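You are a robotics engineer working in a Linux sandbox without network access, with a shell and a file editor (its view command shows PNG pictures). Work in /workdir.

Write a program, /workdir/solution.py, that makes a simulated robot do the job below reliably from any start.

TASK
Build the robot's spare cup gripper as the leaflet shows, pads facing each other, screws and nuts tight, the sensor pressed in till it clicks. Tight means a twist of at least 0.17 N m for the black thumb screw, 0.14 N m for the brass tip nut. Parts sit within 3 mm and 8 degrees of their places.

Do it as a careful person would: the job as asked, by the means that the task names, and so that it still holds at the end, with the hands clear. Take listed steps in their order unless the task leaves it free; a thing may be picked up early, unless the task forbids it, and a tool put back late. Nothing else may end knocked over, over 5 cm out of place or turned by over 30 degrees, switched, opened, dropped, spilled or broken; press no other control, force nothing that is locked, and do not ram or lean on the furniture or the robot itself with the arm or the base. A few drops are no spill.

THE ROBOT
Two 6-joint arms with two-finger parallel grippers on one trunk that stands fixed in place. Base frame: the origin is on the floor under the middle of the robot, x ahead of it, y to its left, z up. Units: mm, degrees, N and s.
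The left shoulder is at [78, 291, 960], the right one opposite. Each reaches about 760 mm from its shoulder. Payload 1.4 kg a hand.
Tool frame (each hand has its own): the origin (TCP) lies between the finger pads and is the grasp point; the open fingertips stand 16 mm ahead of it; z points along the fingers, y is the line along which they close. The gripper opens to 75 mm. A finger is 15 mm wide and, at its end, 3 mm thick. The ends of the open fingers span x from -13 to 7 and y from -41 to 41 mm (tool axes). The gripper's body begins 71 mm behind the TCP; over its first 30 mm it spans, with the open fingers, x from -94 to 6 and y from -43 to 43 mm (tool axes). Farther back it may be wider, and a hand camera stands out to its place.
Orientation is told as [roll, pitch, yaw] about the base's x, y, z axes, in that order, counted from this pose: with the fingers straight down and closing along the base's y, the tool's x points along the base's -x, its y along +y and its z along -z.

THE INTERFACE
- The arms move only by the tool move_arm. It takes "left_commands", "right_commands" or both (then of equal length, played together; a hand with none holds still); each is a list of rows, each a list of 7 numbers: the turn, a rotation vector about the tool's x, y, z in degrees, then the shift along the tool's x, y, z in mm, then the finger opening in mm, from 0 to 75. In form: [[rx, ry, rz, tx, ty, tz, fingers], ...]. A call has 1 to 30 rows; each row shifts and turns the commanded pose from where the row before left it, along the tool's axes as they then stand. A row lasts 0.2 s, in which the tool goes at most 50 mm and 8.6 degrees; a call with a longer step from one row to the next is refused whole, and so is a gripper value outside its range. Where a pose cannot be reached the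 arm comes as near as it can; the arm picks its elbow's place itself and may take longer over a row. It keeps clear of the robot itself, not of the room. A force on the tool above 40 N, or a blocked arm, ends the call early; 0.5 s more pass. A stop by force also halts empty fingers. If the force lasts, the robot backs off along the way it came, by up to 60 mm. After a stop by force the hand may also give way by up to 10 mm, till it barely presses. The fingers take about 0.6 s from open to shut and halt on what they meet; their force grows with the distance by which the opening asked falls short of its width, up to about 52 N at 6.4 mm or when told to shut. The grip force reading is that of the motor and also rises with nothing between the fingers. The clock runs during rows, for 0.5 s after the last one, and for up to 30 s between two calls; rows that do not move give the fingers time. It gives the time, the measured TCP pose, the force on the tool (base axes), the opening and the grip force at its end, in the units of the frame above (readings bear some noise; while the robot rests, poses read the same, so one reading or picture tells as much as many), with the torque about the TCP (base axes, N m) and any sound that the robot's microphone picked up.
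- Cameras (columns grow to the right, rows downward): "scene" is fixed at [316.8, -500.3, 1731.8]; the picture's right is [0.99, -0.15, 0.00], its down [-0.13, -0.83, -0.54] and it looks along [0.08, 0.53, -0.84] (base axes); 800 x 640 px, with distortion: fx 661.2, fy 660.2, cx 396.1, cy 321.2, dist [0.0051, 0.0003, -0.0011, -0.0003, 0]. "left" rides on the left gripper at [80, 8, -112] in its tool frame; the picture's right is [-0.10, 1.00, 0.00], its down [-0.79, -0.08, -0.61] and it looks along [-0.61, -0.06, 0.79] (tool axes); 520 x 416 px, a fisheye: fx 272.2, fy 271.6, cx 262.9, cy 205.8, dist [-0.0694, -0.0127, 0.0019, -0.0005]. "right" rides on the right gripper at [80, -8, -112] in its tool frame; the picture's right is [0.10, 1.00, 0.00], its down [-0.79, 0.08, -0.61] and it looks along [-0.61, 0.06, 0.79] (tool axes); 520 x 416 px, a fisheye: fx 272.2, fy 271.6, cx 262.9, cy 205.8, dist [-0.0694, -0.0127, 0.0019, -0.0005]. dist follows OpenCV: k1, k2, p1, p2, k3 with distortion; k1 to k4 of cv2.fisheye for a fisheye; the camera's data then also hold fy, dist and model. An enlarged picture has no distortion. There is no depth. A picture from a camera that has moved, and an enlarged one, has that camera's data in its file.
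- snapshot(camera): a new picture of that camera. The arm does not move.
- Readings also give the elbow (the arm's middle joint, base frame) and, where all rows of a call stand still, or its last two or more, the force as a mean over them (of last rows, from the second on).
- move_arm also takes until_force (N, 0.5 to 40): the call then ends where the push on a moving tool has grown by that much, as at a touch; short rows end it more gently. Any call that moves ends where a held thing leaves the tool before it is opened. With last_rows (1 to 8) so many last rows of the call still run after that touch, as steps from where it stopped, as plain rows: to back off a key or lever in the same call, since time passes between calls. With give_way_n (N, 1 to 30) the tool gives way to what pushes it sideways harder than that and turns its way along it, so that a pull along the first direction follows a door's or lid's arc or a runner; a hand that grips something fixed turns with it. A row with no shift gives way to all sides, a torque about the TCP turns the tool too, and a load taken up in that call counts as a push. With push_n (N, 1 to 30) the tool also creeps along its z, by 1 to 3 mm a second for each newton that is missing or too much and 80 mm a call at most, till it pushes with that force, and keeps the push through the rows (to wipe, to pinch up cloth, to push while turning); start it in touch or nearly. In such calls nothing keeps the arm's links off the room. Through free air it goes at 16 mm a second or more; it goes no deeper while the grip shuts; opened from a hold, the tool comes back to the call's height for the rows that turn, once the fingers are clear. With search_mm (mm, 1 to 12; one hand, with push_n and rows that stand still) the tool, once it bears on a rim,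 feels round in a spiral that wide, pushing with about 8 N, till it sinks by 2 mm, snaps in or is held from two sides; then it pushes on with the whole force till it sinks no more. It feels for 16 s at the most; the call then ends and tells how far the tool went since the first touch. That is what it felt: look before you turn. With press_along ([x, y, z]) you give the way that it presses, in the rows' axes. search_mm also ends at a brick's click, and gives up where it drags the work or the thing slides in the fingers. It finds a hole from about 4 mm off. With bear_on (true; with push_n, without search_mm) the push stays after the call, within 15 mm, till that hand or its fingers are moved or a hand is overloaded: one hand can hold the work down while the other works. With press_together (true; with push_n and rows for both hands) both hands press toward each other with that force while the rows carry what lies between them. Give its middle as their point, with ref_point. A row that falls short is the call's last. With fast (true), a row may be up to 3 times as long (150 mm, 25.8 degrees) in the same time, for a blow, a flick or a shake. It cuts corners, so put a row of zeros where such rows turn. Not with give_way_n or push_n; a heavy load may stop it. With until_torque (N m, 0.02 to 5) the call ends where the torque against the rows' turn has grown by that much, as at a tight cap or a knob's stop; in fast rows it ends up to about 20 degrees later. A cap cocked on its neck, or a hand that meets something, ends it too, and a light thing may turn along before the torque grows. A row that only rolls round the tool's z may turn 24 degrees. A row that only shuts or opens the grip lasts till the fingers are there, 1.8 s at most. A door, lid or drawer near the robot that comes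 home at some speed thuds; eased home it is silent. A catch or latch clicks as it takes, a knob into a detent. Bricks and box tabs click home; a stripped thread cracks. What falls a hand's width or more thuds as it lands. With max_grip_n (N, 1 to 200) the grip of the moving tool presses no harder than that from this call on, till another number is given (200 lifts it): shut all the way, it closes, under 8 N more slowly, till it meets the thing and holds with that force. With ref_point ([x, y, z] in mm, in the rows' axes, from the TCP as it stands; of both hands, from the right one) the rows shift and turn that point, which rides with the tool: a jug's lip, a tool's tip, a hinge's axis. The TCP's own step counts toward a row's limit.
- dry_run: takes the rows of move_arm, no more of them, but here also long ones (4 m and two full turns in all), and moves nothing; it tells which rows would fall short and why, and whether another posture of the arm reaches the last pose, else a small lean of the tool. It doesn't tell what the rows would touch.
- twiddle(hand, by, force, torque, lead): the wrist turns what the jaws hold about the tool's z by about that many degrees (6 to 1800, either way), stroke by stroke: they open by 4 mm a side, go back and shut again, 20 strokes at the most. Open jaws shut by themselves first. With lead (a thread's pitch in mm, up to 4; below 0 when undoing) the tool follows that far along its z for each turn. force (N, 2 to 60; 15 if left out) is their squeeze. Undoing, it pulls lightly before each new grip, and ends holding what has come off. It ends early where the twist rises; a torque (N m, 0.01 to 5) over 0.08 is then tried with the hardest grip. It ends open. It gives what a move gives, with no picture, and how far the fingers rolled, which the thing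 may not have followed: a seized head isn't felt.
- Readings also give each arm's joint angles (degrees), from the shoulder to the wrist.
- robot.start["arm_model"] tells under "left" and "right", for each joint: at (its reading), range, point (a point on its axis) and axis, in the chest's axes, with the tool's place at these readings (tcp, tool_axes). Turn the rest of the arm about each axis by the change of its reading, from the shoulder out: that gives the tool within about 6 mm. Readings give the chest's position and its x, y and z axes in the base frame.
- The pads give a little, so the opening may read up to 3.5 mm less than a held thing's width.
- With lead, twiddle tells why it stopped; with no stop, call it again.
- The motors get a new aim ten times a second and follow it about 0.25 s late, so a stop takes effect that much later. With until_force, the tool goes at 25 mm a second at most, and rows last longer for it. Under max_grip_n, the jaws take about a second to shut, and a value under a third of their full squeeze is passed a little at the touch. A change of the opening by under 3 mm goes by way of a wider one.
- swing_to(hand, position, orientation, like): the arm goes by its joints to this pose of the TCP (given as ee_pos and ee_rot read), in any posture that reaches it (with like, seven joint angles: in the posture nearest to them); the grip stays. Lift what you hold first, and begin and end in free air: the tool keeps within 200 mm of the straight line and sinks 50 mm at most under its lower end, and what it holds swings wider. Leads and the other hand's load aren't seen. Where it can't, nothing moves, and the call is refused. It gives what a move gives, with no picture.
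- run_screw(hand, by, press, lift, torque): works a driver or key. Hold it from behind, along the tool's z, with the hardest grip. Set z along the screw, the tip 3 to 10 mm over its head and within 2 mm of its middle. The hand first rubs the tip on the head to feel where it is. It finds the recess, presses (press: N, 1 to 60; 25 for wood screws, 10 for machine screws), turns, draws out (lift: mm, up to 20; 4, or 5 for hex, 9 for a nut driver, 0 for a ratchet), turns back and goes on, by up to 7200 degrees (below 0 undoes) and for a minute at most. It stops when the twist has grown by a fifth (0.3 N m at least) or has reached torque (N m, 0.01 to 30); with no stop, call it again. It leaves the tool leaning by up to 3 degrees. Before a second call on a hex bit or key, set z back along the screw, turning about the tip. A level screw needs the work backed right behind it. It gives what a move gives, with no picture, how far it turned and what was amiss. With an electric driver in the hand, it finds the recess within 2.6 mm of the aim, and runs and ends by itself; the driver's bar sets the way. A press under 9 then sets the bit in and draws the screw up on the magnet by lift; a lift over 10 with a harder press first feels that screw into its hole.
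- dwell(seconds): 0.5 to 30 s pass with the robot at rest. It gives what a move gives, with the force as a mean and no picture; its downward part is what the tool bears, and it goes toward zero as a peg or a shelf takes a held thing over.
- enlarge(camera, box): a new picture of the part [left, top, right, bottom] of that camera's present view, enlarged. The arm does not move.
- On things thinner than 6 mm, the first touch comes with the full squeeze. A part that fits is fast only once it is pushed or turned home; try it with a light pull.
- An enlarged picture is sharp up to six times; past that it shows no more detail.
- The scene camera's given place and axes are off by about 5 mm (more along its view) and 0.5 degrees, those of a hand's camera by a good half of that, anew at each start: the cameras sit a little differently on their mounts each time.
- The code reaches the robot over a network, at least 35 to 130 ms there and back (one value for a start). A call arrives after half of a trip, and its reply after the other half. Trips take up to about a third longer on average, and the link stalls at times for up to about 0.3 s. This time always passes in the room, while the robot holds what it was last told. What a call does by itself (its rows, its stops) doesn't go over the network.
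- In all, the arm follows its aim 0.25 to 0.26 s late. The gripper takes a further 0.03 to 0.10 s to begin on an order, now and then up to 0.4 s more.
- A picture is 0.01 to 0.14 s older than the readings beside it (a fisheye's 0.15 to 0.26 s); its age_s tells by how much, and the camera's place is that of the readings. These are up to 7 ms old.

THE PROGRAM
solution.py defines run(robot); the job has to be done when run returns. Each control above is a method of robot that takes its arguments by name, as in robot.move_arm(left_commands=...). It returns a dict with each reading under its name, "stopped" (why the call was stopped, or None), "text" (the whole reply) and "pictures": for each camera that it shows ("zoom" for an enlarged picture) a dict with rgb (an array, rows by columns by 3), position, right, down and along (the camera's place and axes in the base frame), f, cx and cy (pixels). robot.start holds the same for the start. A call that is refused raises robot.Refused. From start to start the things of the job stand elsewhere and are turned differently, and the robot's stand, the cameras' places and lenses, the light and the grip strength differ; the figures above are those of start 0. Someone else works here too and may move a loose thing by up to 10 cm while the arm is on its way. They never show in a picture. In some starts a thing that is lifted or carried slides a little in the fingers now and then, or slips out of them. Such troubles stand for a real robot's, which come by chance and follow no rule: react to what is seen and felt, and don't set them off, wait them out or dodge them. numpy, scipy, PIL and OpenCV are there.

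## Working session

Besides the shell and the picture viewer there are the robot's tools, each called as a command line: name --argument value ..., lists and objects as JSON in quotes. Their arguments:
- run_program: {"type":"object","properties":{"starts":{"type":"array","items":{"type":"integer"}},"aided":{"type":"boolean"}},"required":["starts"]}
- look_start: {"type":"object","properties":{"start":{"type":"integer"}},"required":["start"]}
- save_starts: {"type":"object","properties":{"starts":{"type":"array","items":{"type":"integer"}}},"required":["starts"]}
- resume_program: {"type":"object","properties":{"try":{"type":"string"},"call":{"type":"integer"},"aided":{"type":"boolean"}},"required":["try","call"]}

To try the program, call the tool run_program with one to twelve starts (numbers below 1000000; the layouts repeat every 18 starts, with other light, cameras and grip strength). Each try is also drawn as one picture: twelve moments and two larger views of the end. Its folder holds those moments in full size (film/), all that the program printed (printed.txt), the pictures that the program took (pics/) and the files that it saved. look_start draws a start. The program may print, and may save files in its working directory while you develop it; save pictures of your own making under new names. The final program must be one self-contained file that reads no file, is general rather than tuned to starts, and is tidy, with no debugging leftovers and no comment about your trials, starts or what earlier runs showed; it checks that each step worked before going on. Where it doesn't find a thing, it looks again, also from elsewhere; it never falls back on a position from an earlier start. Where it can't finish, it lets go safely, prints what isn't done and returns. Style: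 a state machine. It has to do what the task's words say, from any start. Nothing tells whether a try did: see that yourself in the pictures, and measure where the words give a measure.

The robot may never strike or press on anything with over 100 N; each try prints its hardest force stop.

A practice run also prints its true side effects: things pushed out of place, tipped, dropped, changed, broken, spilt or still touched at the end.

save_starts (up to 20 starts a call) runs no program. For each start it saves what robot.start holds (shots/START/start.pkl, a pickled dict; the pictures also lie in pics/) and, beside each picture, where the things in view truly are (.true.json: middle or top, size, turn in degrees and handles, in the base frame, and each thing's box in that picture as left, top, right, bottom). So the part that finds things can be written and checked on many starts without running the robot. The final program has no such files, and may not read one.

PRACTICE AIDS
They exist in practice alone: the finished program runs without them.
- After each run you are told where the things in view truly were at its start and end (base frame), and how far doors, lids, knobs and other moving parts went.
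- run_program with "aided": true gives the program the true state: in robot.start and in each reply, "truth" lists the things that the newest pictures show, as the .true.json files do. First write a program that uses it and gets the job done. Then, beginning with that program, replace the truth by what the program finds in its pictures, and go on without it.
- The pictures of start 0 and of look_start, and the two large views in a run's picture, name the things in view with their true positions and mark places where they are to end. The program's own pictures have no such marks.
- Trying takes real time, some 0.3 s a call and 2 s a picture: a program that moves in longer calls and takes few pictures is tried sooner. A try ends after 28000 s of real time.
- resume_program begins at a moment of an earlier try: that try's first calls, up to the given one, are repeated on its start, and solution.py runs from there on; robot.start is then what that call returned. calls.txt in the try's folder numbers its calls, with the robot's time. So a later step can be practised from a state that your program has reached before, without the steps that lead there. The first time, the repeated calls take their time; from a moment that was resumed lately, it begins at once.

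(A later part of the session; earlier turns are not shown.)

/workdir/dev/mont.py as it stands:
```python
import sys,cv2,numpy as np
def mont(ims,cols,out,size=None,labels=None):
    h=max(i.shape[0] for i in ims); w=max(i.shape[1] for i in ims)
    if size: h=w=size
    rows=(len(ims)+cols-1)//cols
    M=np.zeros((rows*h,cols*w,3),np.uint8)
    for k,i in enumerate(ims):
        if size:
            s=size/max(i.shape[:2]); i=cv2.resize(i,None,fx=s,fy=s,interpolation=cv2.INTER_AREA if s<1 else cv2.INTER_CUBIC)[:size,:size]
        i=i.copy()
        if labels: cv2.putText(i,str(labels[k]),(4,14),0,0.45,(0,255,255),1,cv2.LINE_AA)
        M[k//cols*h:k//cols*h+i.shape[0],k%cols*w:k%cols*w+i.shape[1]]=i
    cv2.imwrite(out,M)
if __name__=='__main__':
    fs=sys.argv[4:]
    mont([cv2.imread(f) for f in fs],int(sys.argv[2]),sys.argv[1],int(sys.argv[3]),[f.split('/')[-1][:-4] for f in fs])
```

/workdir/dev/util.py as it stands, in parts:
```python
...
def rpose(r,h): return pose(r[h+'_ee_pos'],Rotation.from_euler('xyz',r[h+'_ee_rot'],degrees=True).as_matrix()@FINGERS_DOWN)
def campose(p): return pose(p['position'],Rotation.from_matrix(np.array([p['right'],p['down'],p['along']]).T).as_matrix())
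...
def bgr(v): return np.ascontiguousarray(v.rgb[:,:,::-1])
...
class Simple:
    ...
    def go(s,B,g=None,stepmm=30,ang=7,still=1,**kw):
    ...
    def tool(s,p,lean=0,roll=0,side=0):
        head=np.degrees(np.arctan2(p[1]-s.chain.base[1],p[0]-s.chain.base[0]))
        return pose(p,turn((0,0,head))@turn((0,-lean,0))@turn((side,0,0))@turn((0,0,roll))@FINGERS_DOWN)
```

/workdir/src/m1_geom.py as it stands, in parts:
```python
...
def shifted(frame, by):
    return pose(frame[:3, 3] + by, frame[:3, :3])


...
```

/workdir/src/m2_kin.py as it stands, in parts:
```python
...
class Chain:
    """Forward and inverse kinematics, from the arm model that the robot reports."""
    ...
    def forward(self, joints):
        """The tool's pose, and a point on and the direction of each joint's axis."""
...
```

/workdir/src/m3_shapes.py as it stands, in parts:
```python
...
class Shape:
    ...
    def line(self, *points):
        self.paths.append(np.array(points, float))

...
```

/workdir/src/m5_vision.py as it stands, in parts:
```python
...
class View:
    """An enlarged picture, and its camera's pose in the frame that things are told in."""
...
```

View /workdir/view/m.png

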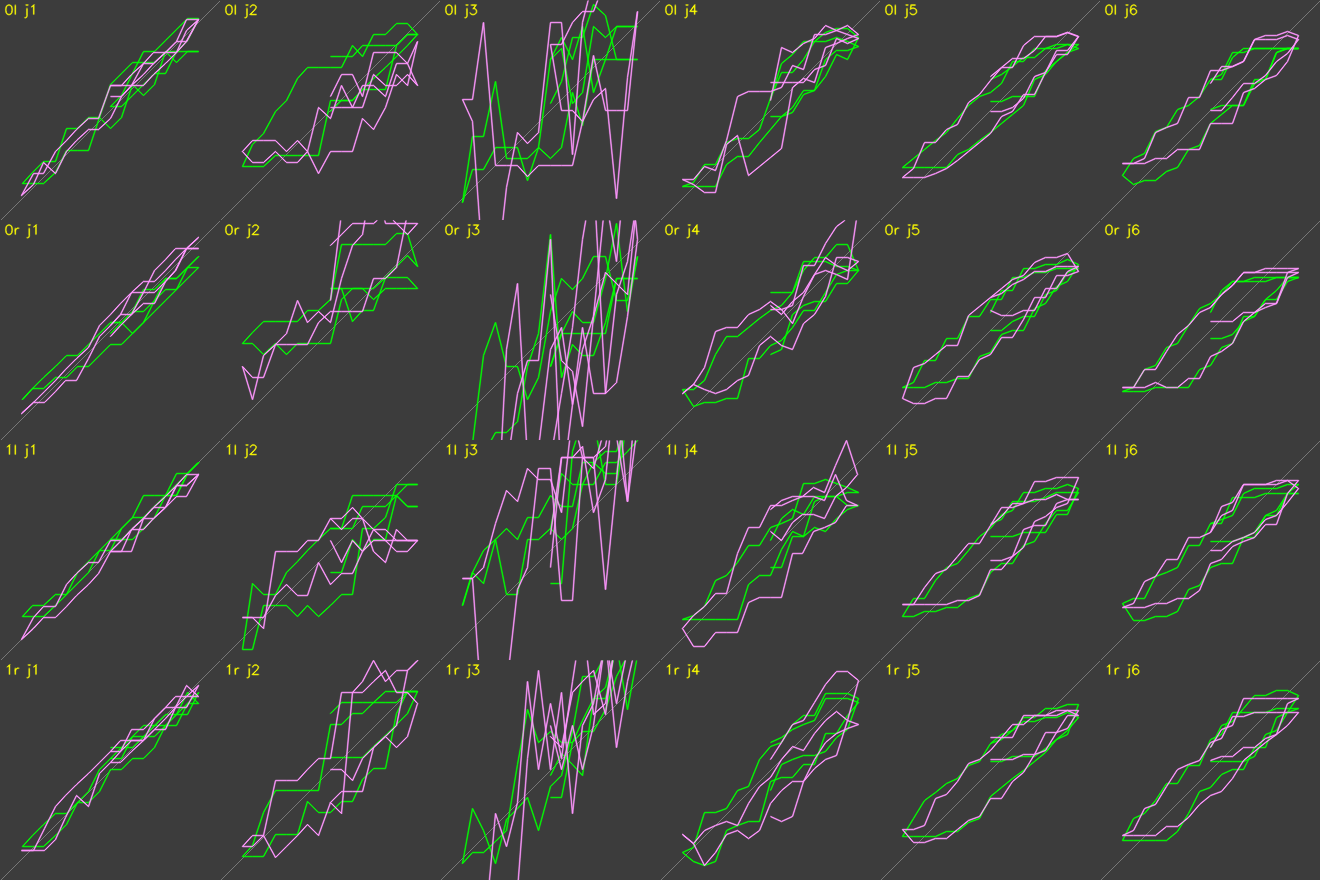

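```bash
cd /workdir; cat >> dev/util.py <<'EOF'
def plot(series,w=700,h=170,lim=None,label=''):
    im=np.full((h,w,3),40,np.uint8); S=np.array(series,float); lim=lim or np.abs(S).max()*1.05
    cv2.line(im,(0,h//2),(w,h//2),(110,110,110)); cv2.line(im,(0,0),(w,0),(255,255,255))
    for k,s in enumerate(S.T):
        cv2.polylines(im,[np.c_[np.arange(len(s))*w/len(s),h/2-s/lim*h/2].astype(np.int32)],False,[(80,80,255),(0,255,0),(255,180,0),(255,255,255),(255,0,255),(0,255,255)][k],1,cv2.LINE_AA)
    cv2.putText(im,f'{label} +-{lim:.2f}',(4,14),0,0.45,(0,255,255),1,cv2.LINE_AA); return im
EOF
python3 - <<'EOF'
import sys; sys.path.insert(0,'/workdir/dev')
from util import *
st=pickle.load(open('shots/0/start.pkl','rb'))
ims=[]
for run in ('008_start0','008_start1'):
  D=pickle.load(open(f'runs/{run}/log.pkl','rb'))
  for h in ('left','right'):
    c=Chain(st['arm_model'][h],np.array([0,0,960.]))
    E=[d for d in D if d[1]==h]
    ims.append(plot([d[6][:3,3]-c.forward(d[4])[0][:3,3] for d in E],lim=5,label=run+h,w=900)); ims.append(plot([d[7] for d in E],lim=10,w=900))
mont(ims,2,'view/m.png')
EOF
```

```text
(no output)
```

View /workdir/view/m.png

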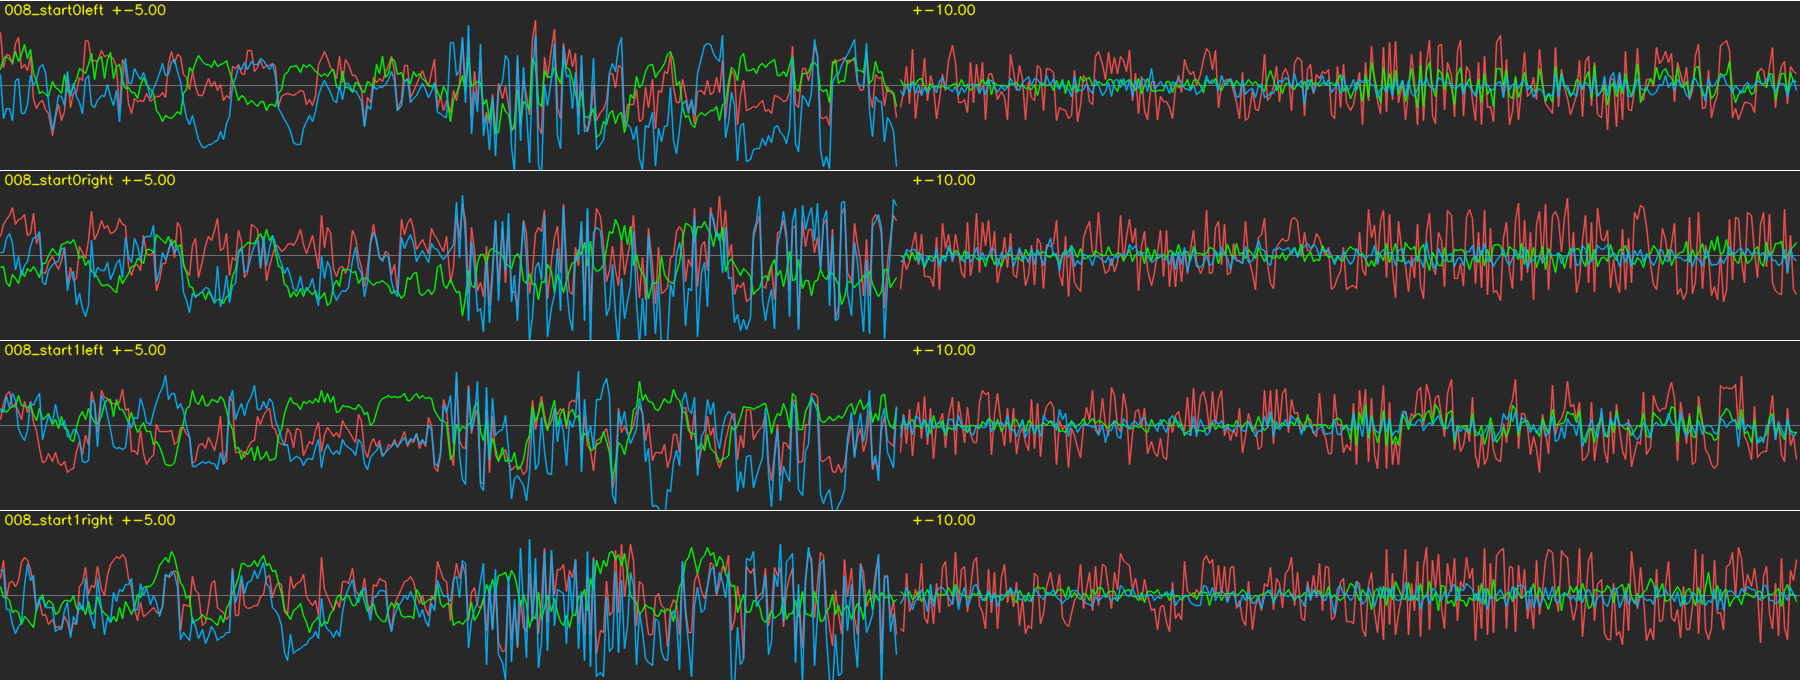

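```bash
cd /workdir; cat > solution.py <<'EOF'
import sys; sys.path.insert(0,'/workdir/dev')
from dims import *
def run(robot):
    log=[]; h='right'
    a=Simple(robot,h,log); a.touch=1
    out={}
    def trace(tag,n=14,m=8):
        S=[rpose(a.r,h)[:3,3]-a.C[:3,3]]
        for i in range(n): S.append((campose(robot.snapshot(camera=h)['pictures'][h])@inv(a.mount))[:3,3]-a.C[:3,3])
        for i in range(m): S.append(rpose(robot.dwell(seconds=.5),h)[:3,3]-a.C[:3,3])
        out[tag]=S
    a.go(a.tool([600,-450,900],20,70),still=0); trace('big')
    for i,d in enumerate(([1,0,0],[0,0,-1],[0,0,-1])):
        a.go(shifted(a.C,d),still=0); trace(f'small{i}{d}')
    for tag,stepmm,still,size in (('one',30,0,.5),('still3',30,3,.5),('slow',.1,0,.5),('tiny',30,0,.02),('zero',30,0,0)):
        S=[]
        for ax in (0,2):
            for d in [1]*8+[-1]*8:
                a.go(shifted(a.C,np.eye(3)[ax]*d*size),still=still,stepmm=stepmm); S.append(rpose(a.r,h)[:3,3]-a.C[:3,3])
        out[tag]=S
    pickle.dump(out,open('log.pkl','wb'))
EOF
```

```text
(no output)
```

run_program --starts '[0]'

```text
start 0: the program ran to its end; ended at 212 s after 252 calls; force stops 0; side effects: none; picture: runs/009_start0/film.png
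truly, at the start (base frame, mm): brass pinion middle [582.0, 383.0, 745.0], turned 159.0 degrees; blue cover middle [380.0, 412.0, 755.0], turned -108.0 degrees; jaw rack middle [506.0, 322.0, 786.0], turned -5.0 degrees; steel dowel middle [345.0, -47.0, 759.0], turned -90.0 degrees; white finger middle [602.0, -27.0, 768.0], turned -149.0 degrees; orange pad middle [590.0, -313.0, 762.0], turned 102.0 degrees; grey tip plate middle [343.0, 100.0, 744.0], turned -174.0 degrees; jaw rack middle [589.0, 526.0, 786.0], turned 101.0 degrees; steel dowel middle [344.0, -97.0, 759.0], turned -90.0 degrees; white finger middle [579.0, -192.0, 768.0], turned -102.0 degrees; orange pad middle [515.0, -313.0, 762.0], turned 151.0 degrees; grey tip plate middle [387.0, 27.0, 744.0], turned -143.0 degrees; cup sensor middle [587.0, 118.0, 750.0], turned -161.0 degrees; black thumb screw middle [589.0, 227.0, 758.0], turned 81.0 degrees; brass tip nut middle [573.0, -100.0, 747.0], turned -66.0 degrees; black thumb screw middle [472.0, -29.0, 758.0], turned 167.0 degrees
truly, at the end (base frame, mm): brass pinion middle [582.0, 383.0, 745.0], turned 159.0 degrees; blue cover middle [380.0, 412.0, 755.0], turned -108.0 degrees; jaw rack middle [506.0, 322.0, 786.0], turned -5.0 degrees; steel dowel middle [345.0, -47.0, 759.0], turned -90.0 degrees; white finger middle [602.0, -27.0, 768.0], turned -149.0 degrees; orange pad middle [590.0, -313.0, 762.0], turned 102.0 degrees; grey tip plate middle [343.0, 100.0, 744.0], turned -174.0 degrees; jaw rack middle [589.0, 526.0, 786.0], turned 101.0 degrees; steel dowel middle [344.0, -97.0, 759.0], turned -90.0 degrees; white finger middle [579.0, -192.0, 768.0], turned -102.0 degrees; orange pad middle [515.0, -313.0, 762.0],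 turned 151.0 degrees; grey tip plate middle [387.0, 27.0, 744.0], turned -143.0 degrees; cup sensor middle [587.0, 118.0, 750.0], turned -161.0 degrees; black thumb screw middle [589.0, 227.0, 758.0], turned 81.0 degrees; brass tip nut middle [573.0, -100.0, 747.0], turned -66.0 degrees; black thumb screw middle [472.0, -29.0, 758.0], turned 167.0 degrees
```

```bash
cd /workdir; python3 - <<'EOF'
import sys; sys.path.insert(0,'/workdir/dev')
from util import *
D=pickle.load(open(sorted(glob.glob('runs/*/log.pkl'))[-1],'rb'))
mont([plot(v,lim=6,label=k,w=500) for k,v in D.items()],3,'view/m.png')
EOF
```

```text
(no output)
```

View /workdir/view/m.png

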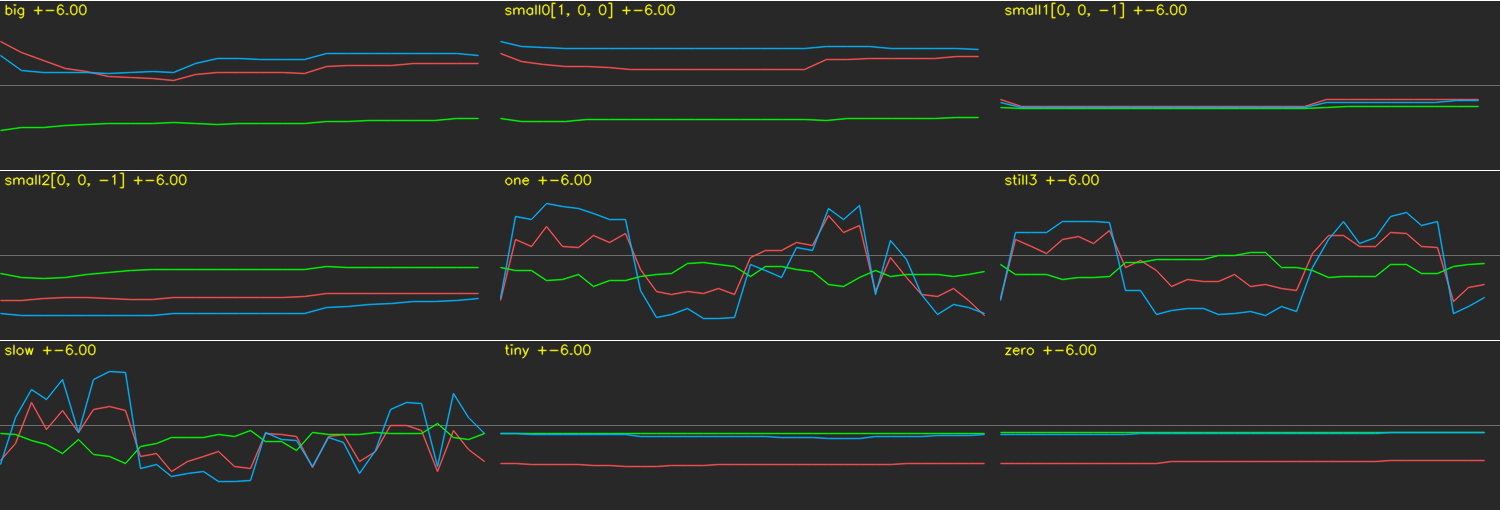

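```bash
cd /workdir; python3 - <<'EOF'
import sys; sys.path.insert(0,'/workdir/dev')
from util import *
st=pickle.load(open('shots/0/start.pkl','rb'))
D=pickle.load(open(f'runs/008_start0/log.pkl','rb')); h='right'
c=Chain(st['arm_model'][h],np.array([0,0,960.]))
ims=[]
for k in (0,1):
    E=[d for d in D if d[1]==h and d[0]==k]
    qc=np.array([d[4] for d in E]); q=np.array([d[5] for d in E]); tau=[]
    for d in E:
        T,p,a=c.forward(d[5]); tau.append(-(a*(np.cross(T[:3,3]-p,d[7])/1000+d[8])).sum(1))
    tau=np.array(tau); print(qc[0])
    for j in range(6): ims.append(plot(np.c_[qc[:,j]-qc[0,j],q[:,j]-qc[0,j],tau[:,j]*(1 if j<3 else 2)],w=900,h=190,lim=2.5 if j>1 else 1.5,label=f'k{k} j{j+1}'))
mont([ims[i//2+6*(i%2)] for i in range(12)],2,'view/m.png')
EOF
```

```text
[ 0.03 46.52 57.53 75.95 90.    0.  ]
[-10.94  57.83  38.98  63.24  91.56 -65.7 ]
```

View /workdir/view/m.png

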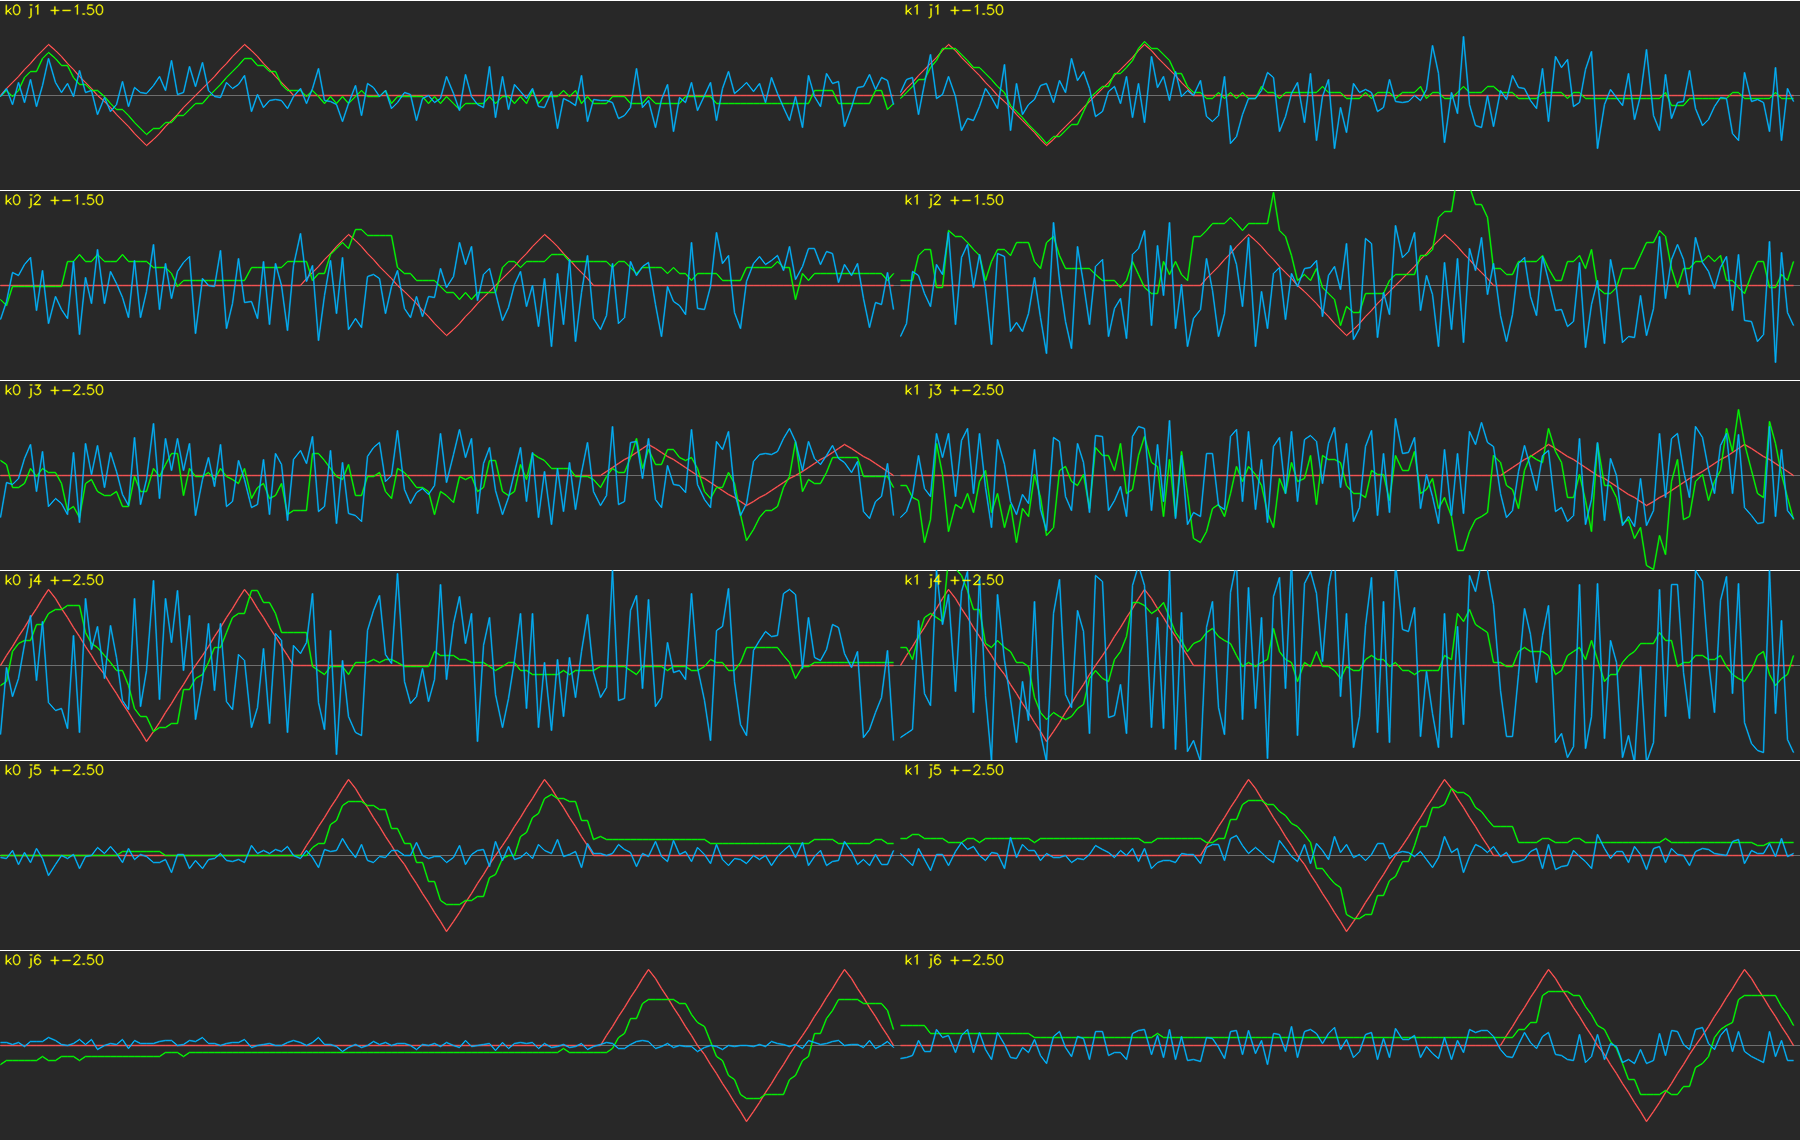

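```bash
cd /workdir
python3 - <<'EOF'
import sys; sys.path.insert(0,'/workdir/dev')
from util import *
st,log=pickle.load(open('runs/007_start0/log.pkl','rb'))
print([(i,e['tag'] if isinstance(e['tag'],str) else e['tag'][1]) for i,e in enumerate(log)])
I=[i for i,e in enumerate(log) if e['hand']=='right' and not isinstance(e['tag'],str)]
mont([log[i]['pic']['rgb'][:,:,::-1] for i in I],6,'view/m.png',300,I)
I=[i for i,e in enumerate(log) if e['tag']=='grip']
ims=[]
for i in I[::2]:
    e=log[i]; v=View(e['pic'],campose(e['pic'])); im=cv2.convertScaleAbs(bgr(v),alpha=1.6); ims.append(im)
mont(ims,3,'view/m2.png',600,I[::2])
EOF
```

```text
[(0, 0), (1, 0), (2, 0), (3, 0), (4, 0), (5, 1), (6, 1), (7, 1), (8, 2), (9, 2), (10, 2), (11, 2), (12, 2), (13, 6), (14, 6), (15, 6), (16, 6), (17, 6), (18, 12), (19, 12), (20, 12), (21, 12), (22, 12), (23, 13), (24, 13), (25, 13), (26, 13), (27, 13), (28, 16), (29, 16), (30, 16), (31, 16), (32, 16), (33, 'fing'), (34, 'fingw'), (35, 'fing'), (36, 'fing'), (37, 'fingw'), (38, 'fing'), (39, 'fing'), (40, 'grip'), (41, 'grip'), (42, 'grip'), (43, 'grip'), (44, 'grip'), (45, 'grip'), (46, 'grip'), (47, 'grip'), (48, 'grip'), (49, 'grip'), (50, 'grip'), (51, 'grip'), (52, 3), (53, 3), (54, 3), (55, 3), (56, 3), (57, 9), (58, 9), (59, 9), (60, 9), (61, 9), (62, 10), (63, 10), (64, 10), (65, 10), (66, 10), (67, 5), (68, 5), (69, 5), (70, 5), (71, 5), (72, 14), (73, 14), (74, 14), (75, 14), (76, 14), (77, 15), (78, 15), (79, 15), (80, 15), (81, 15), (82, 'fing'), (83, 'fingw'), (84, 'fing'), (85, 'fing'), (86, 'fingw'), (87, 'fing'), (88, 'fing')]
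```

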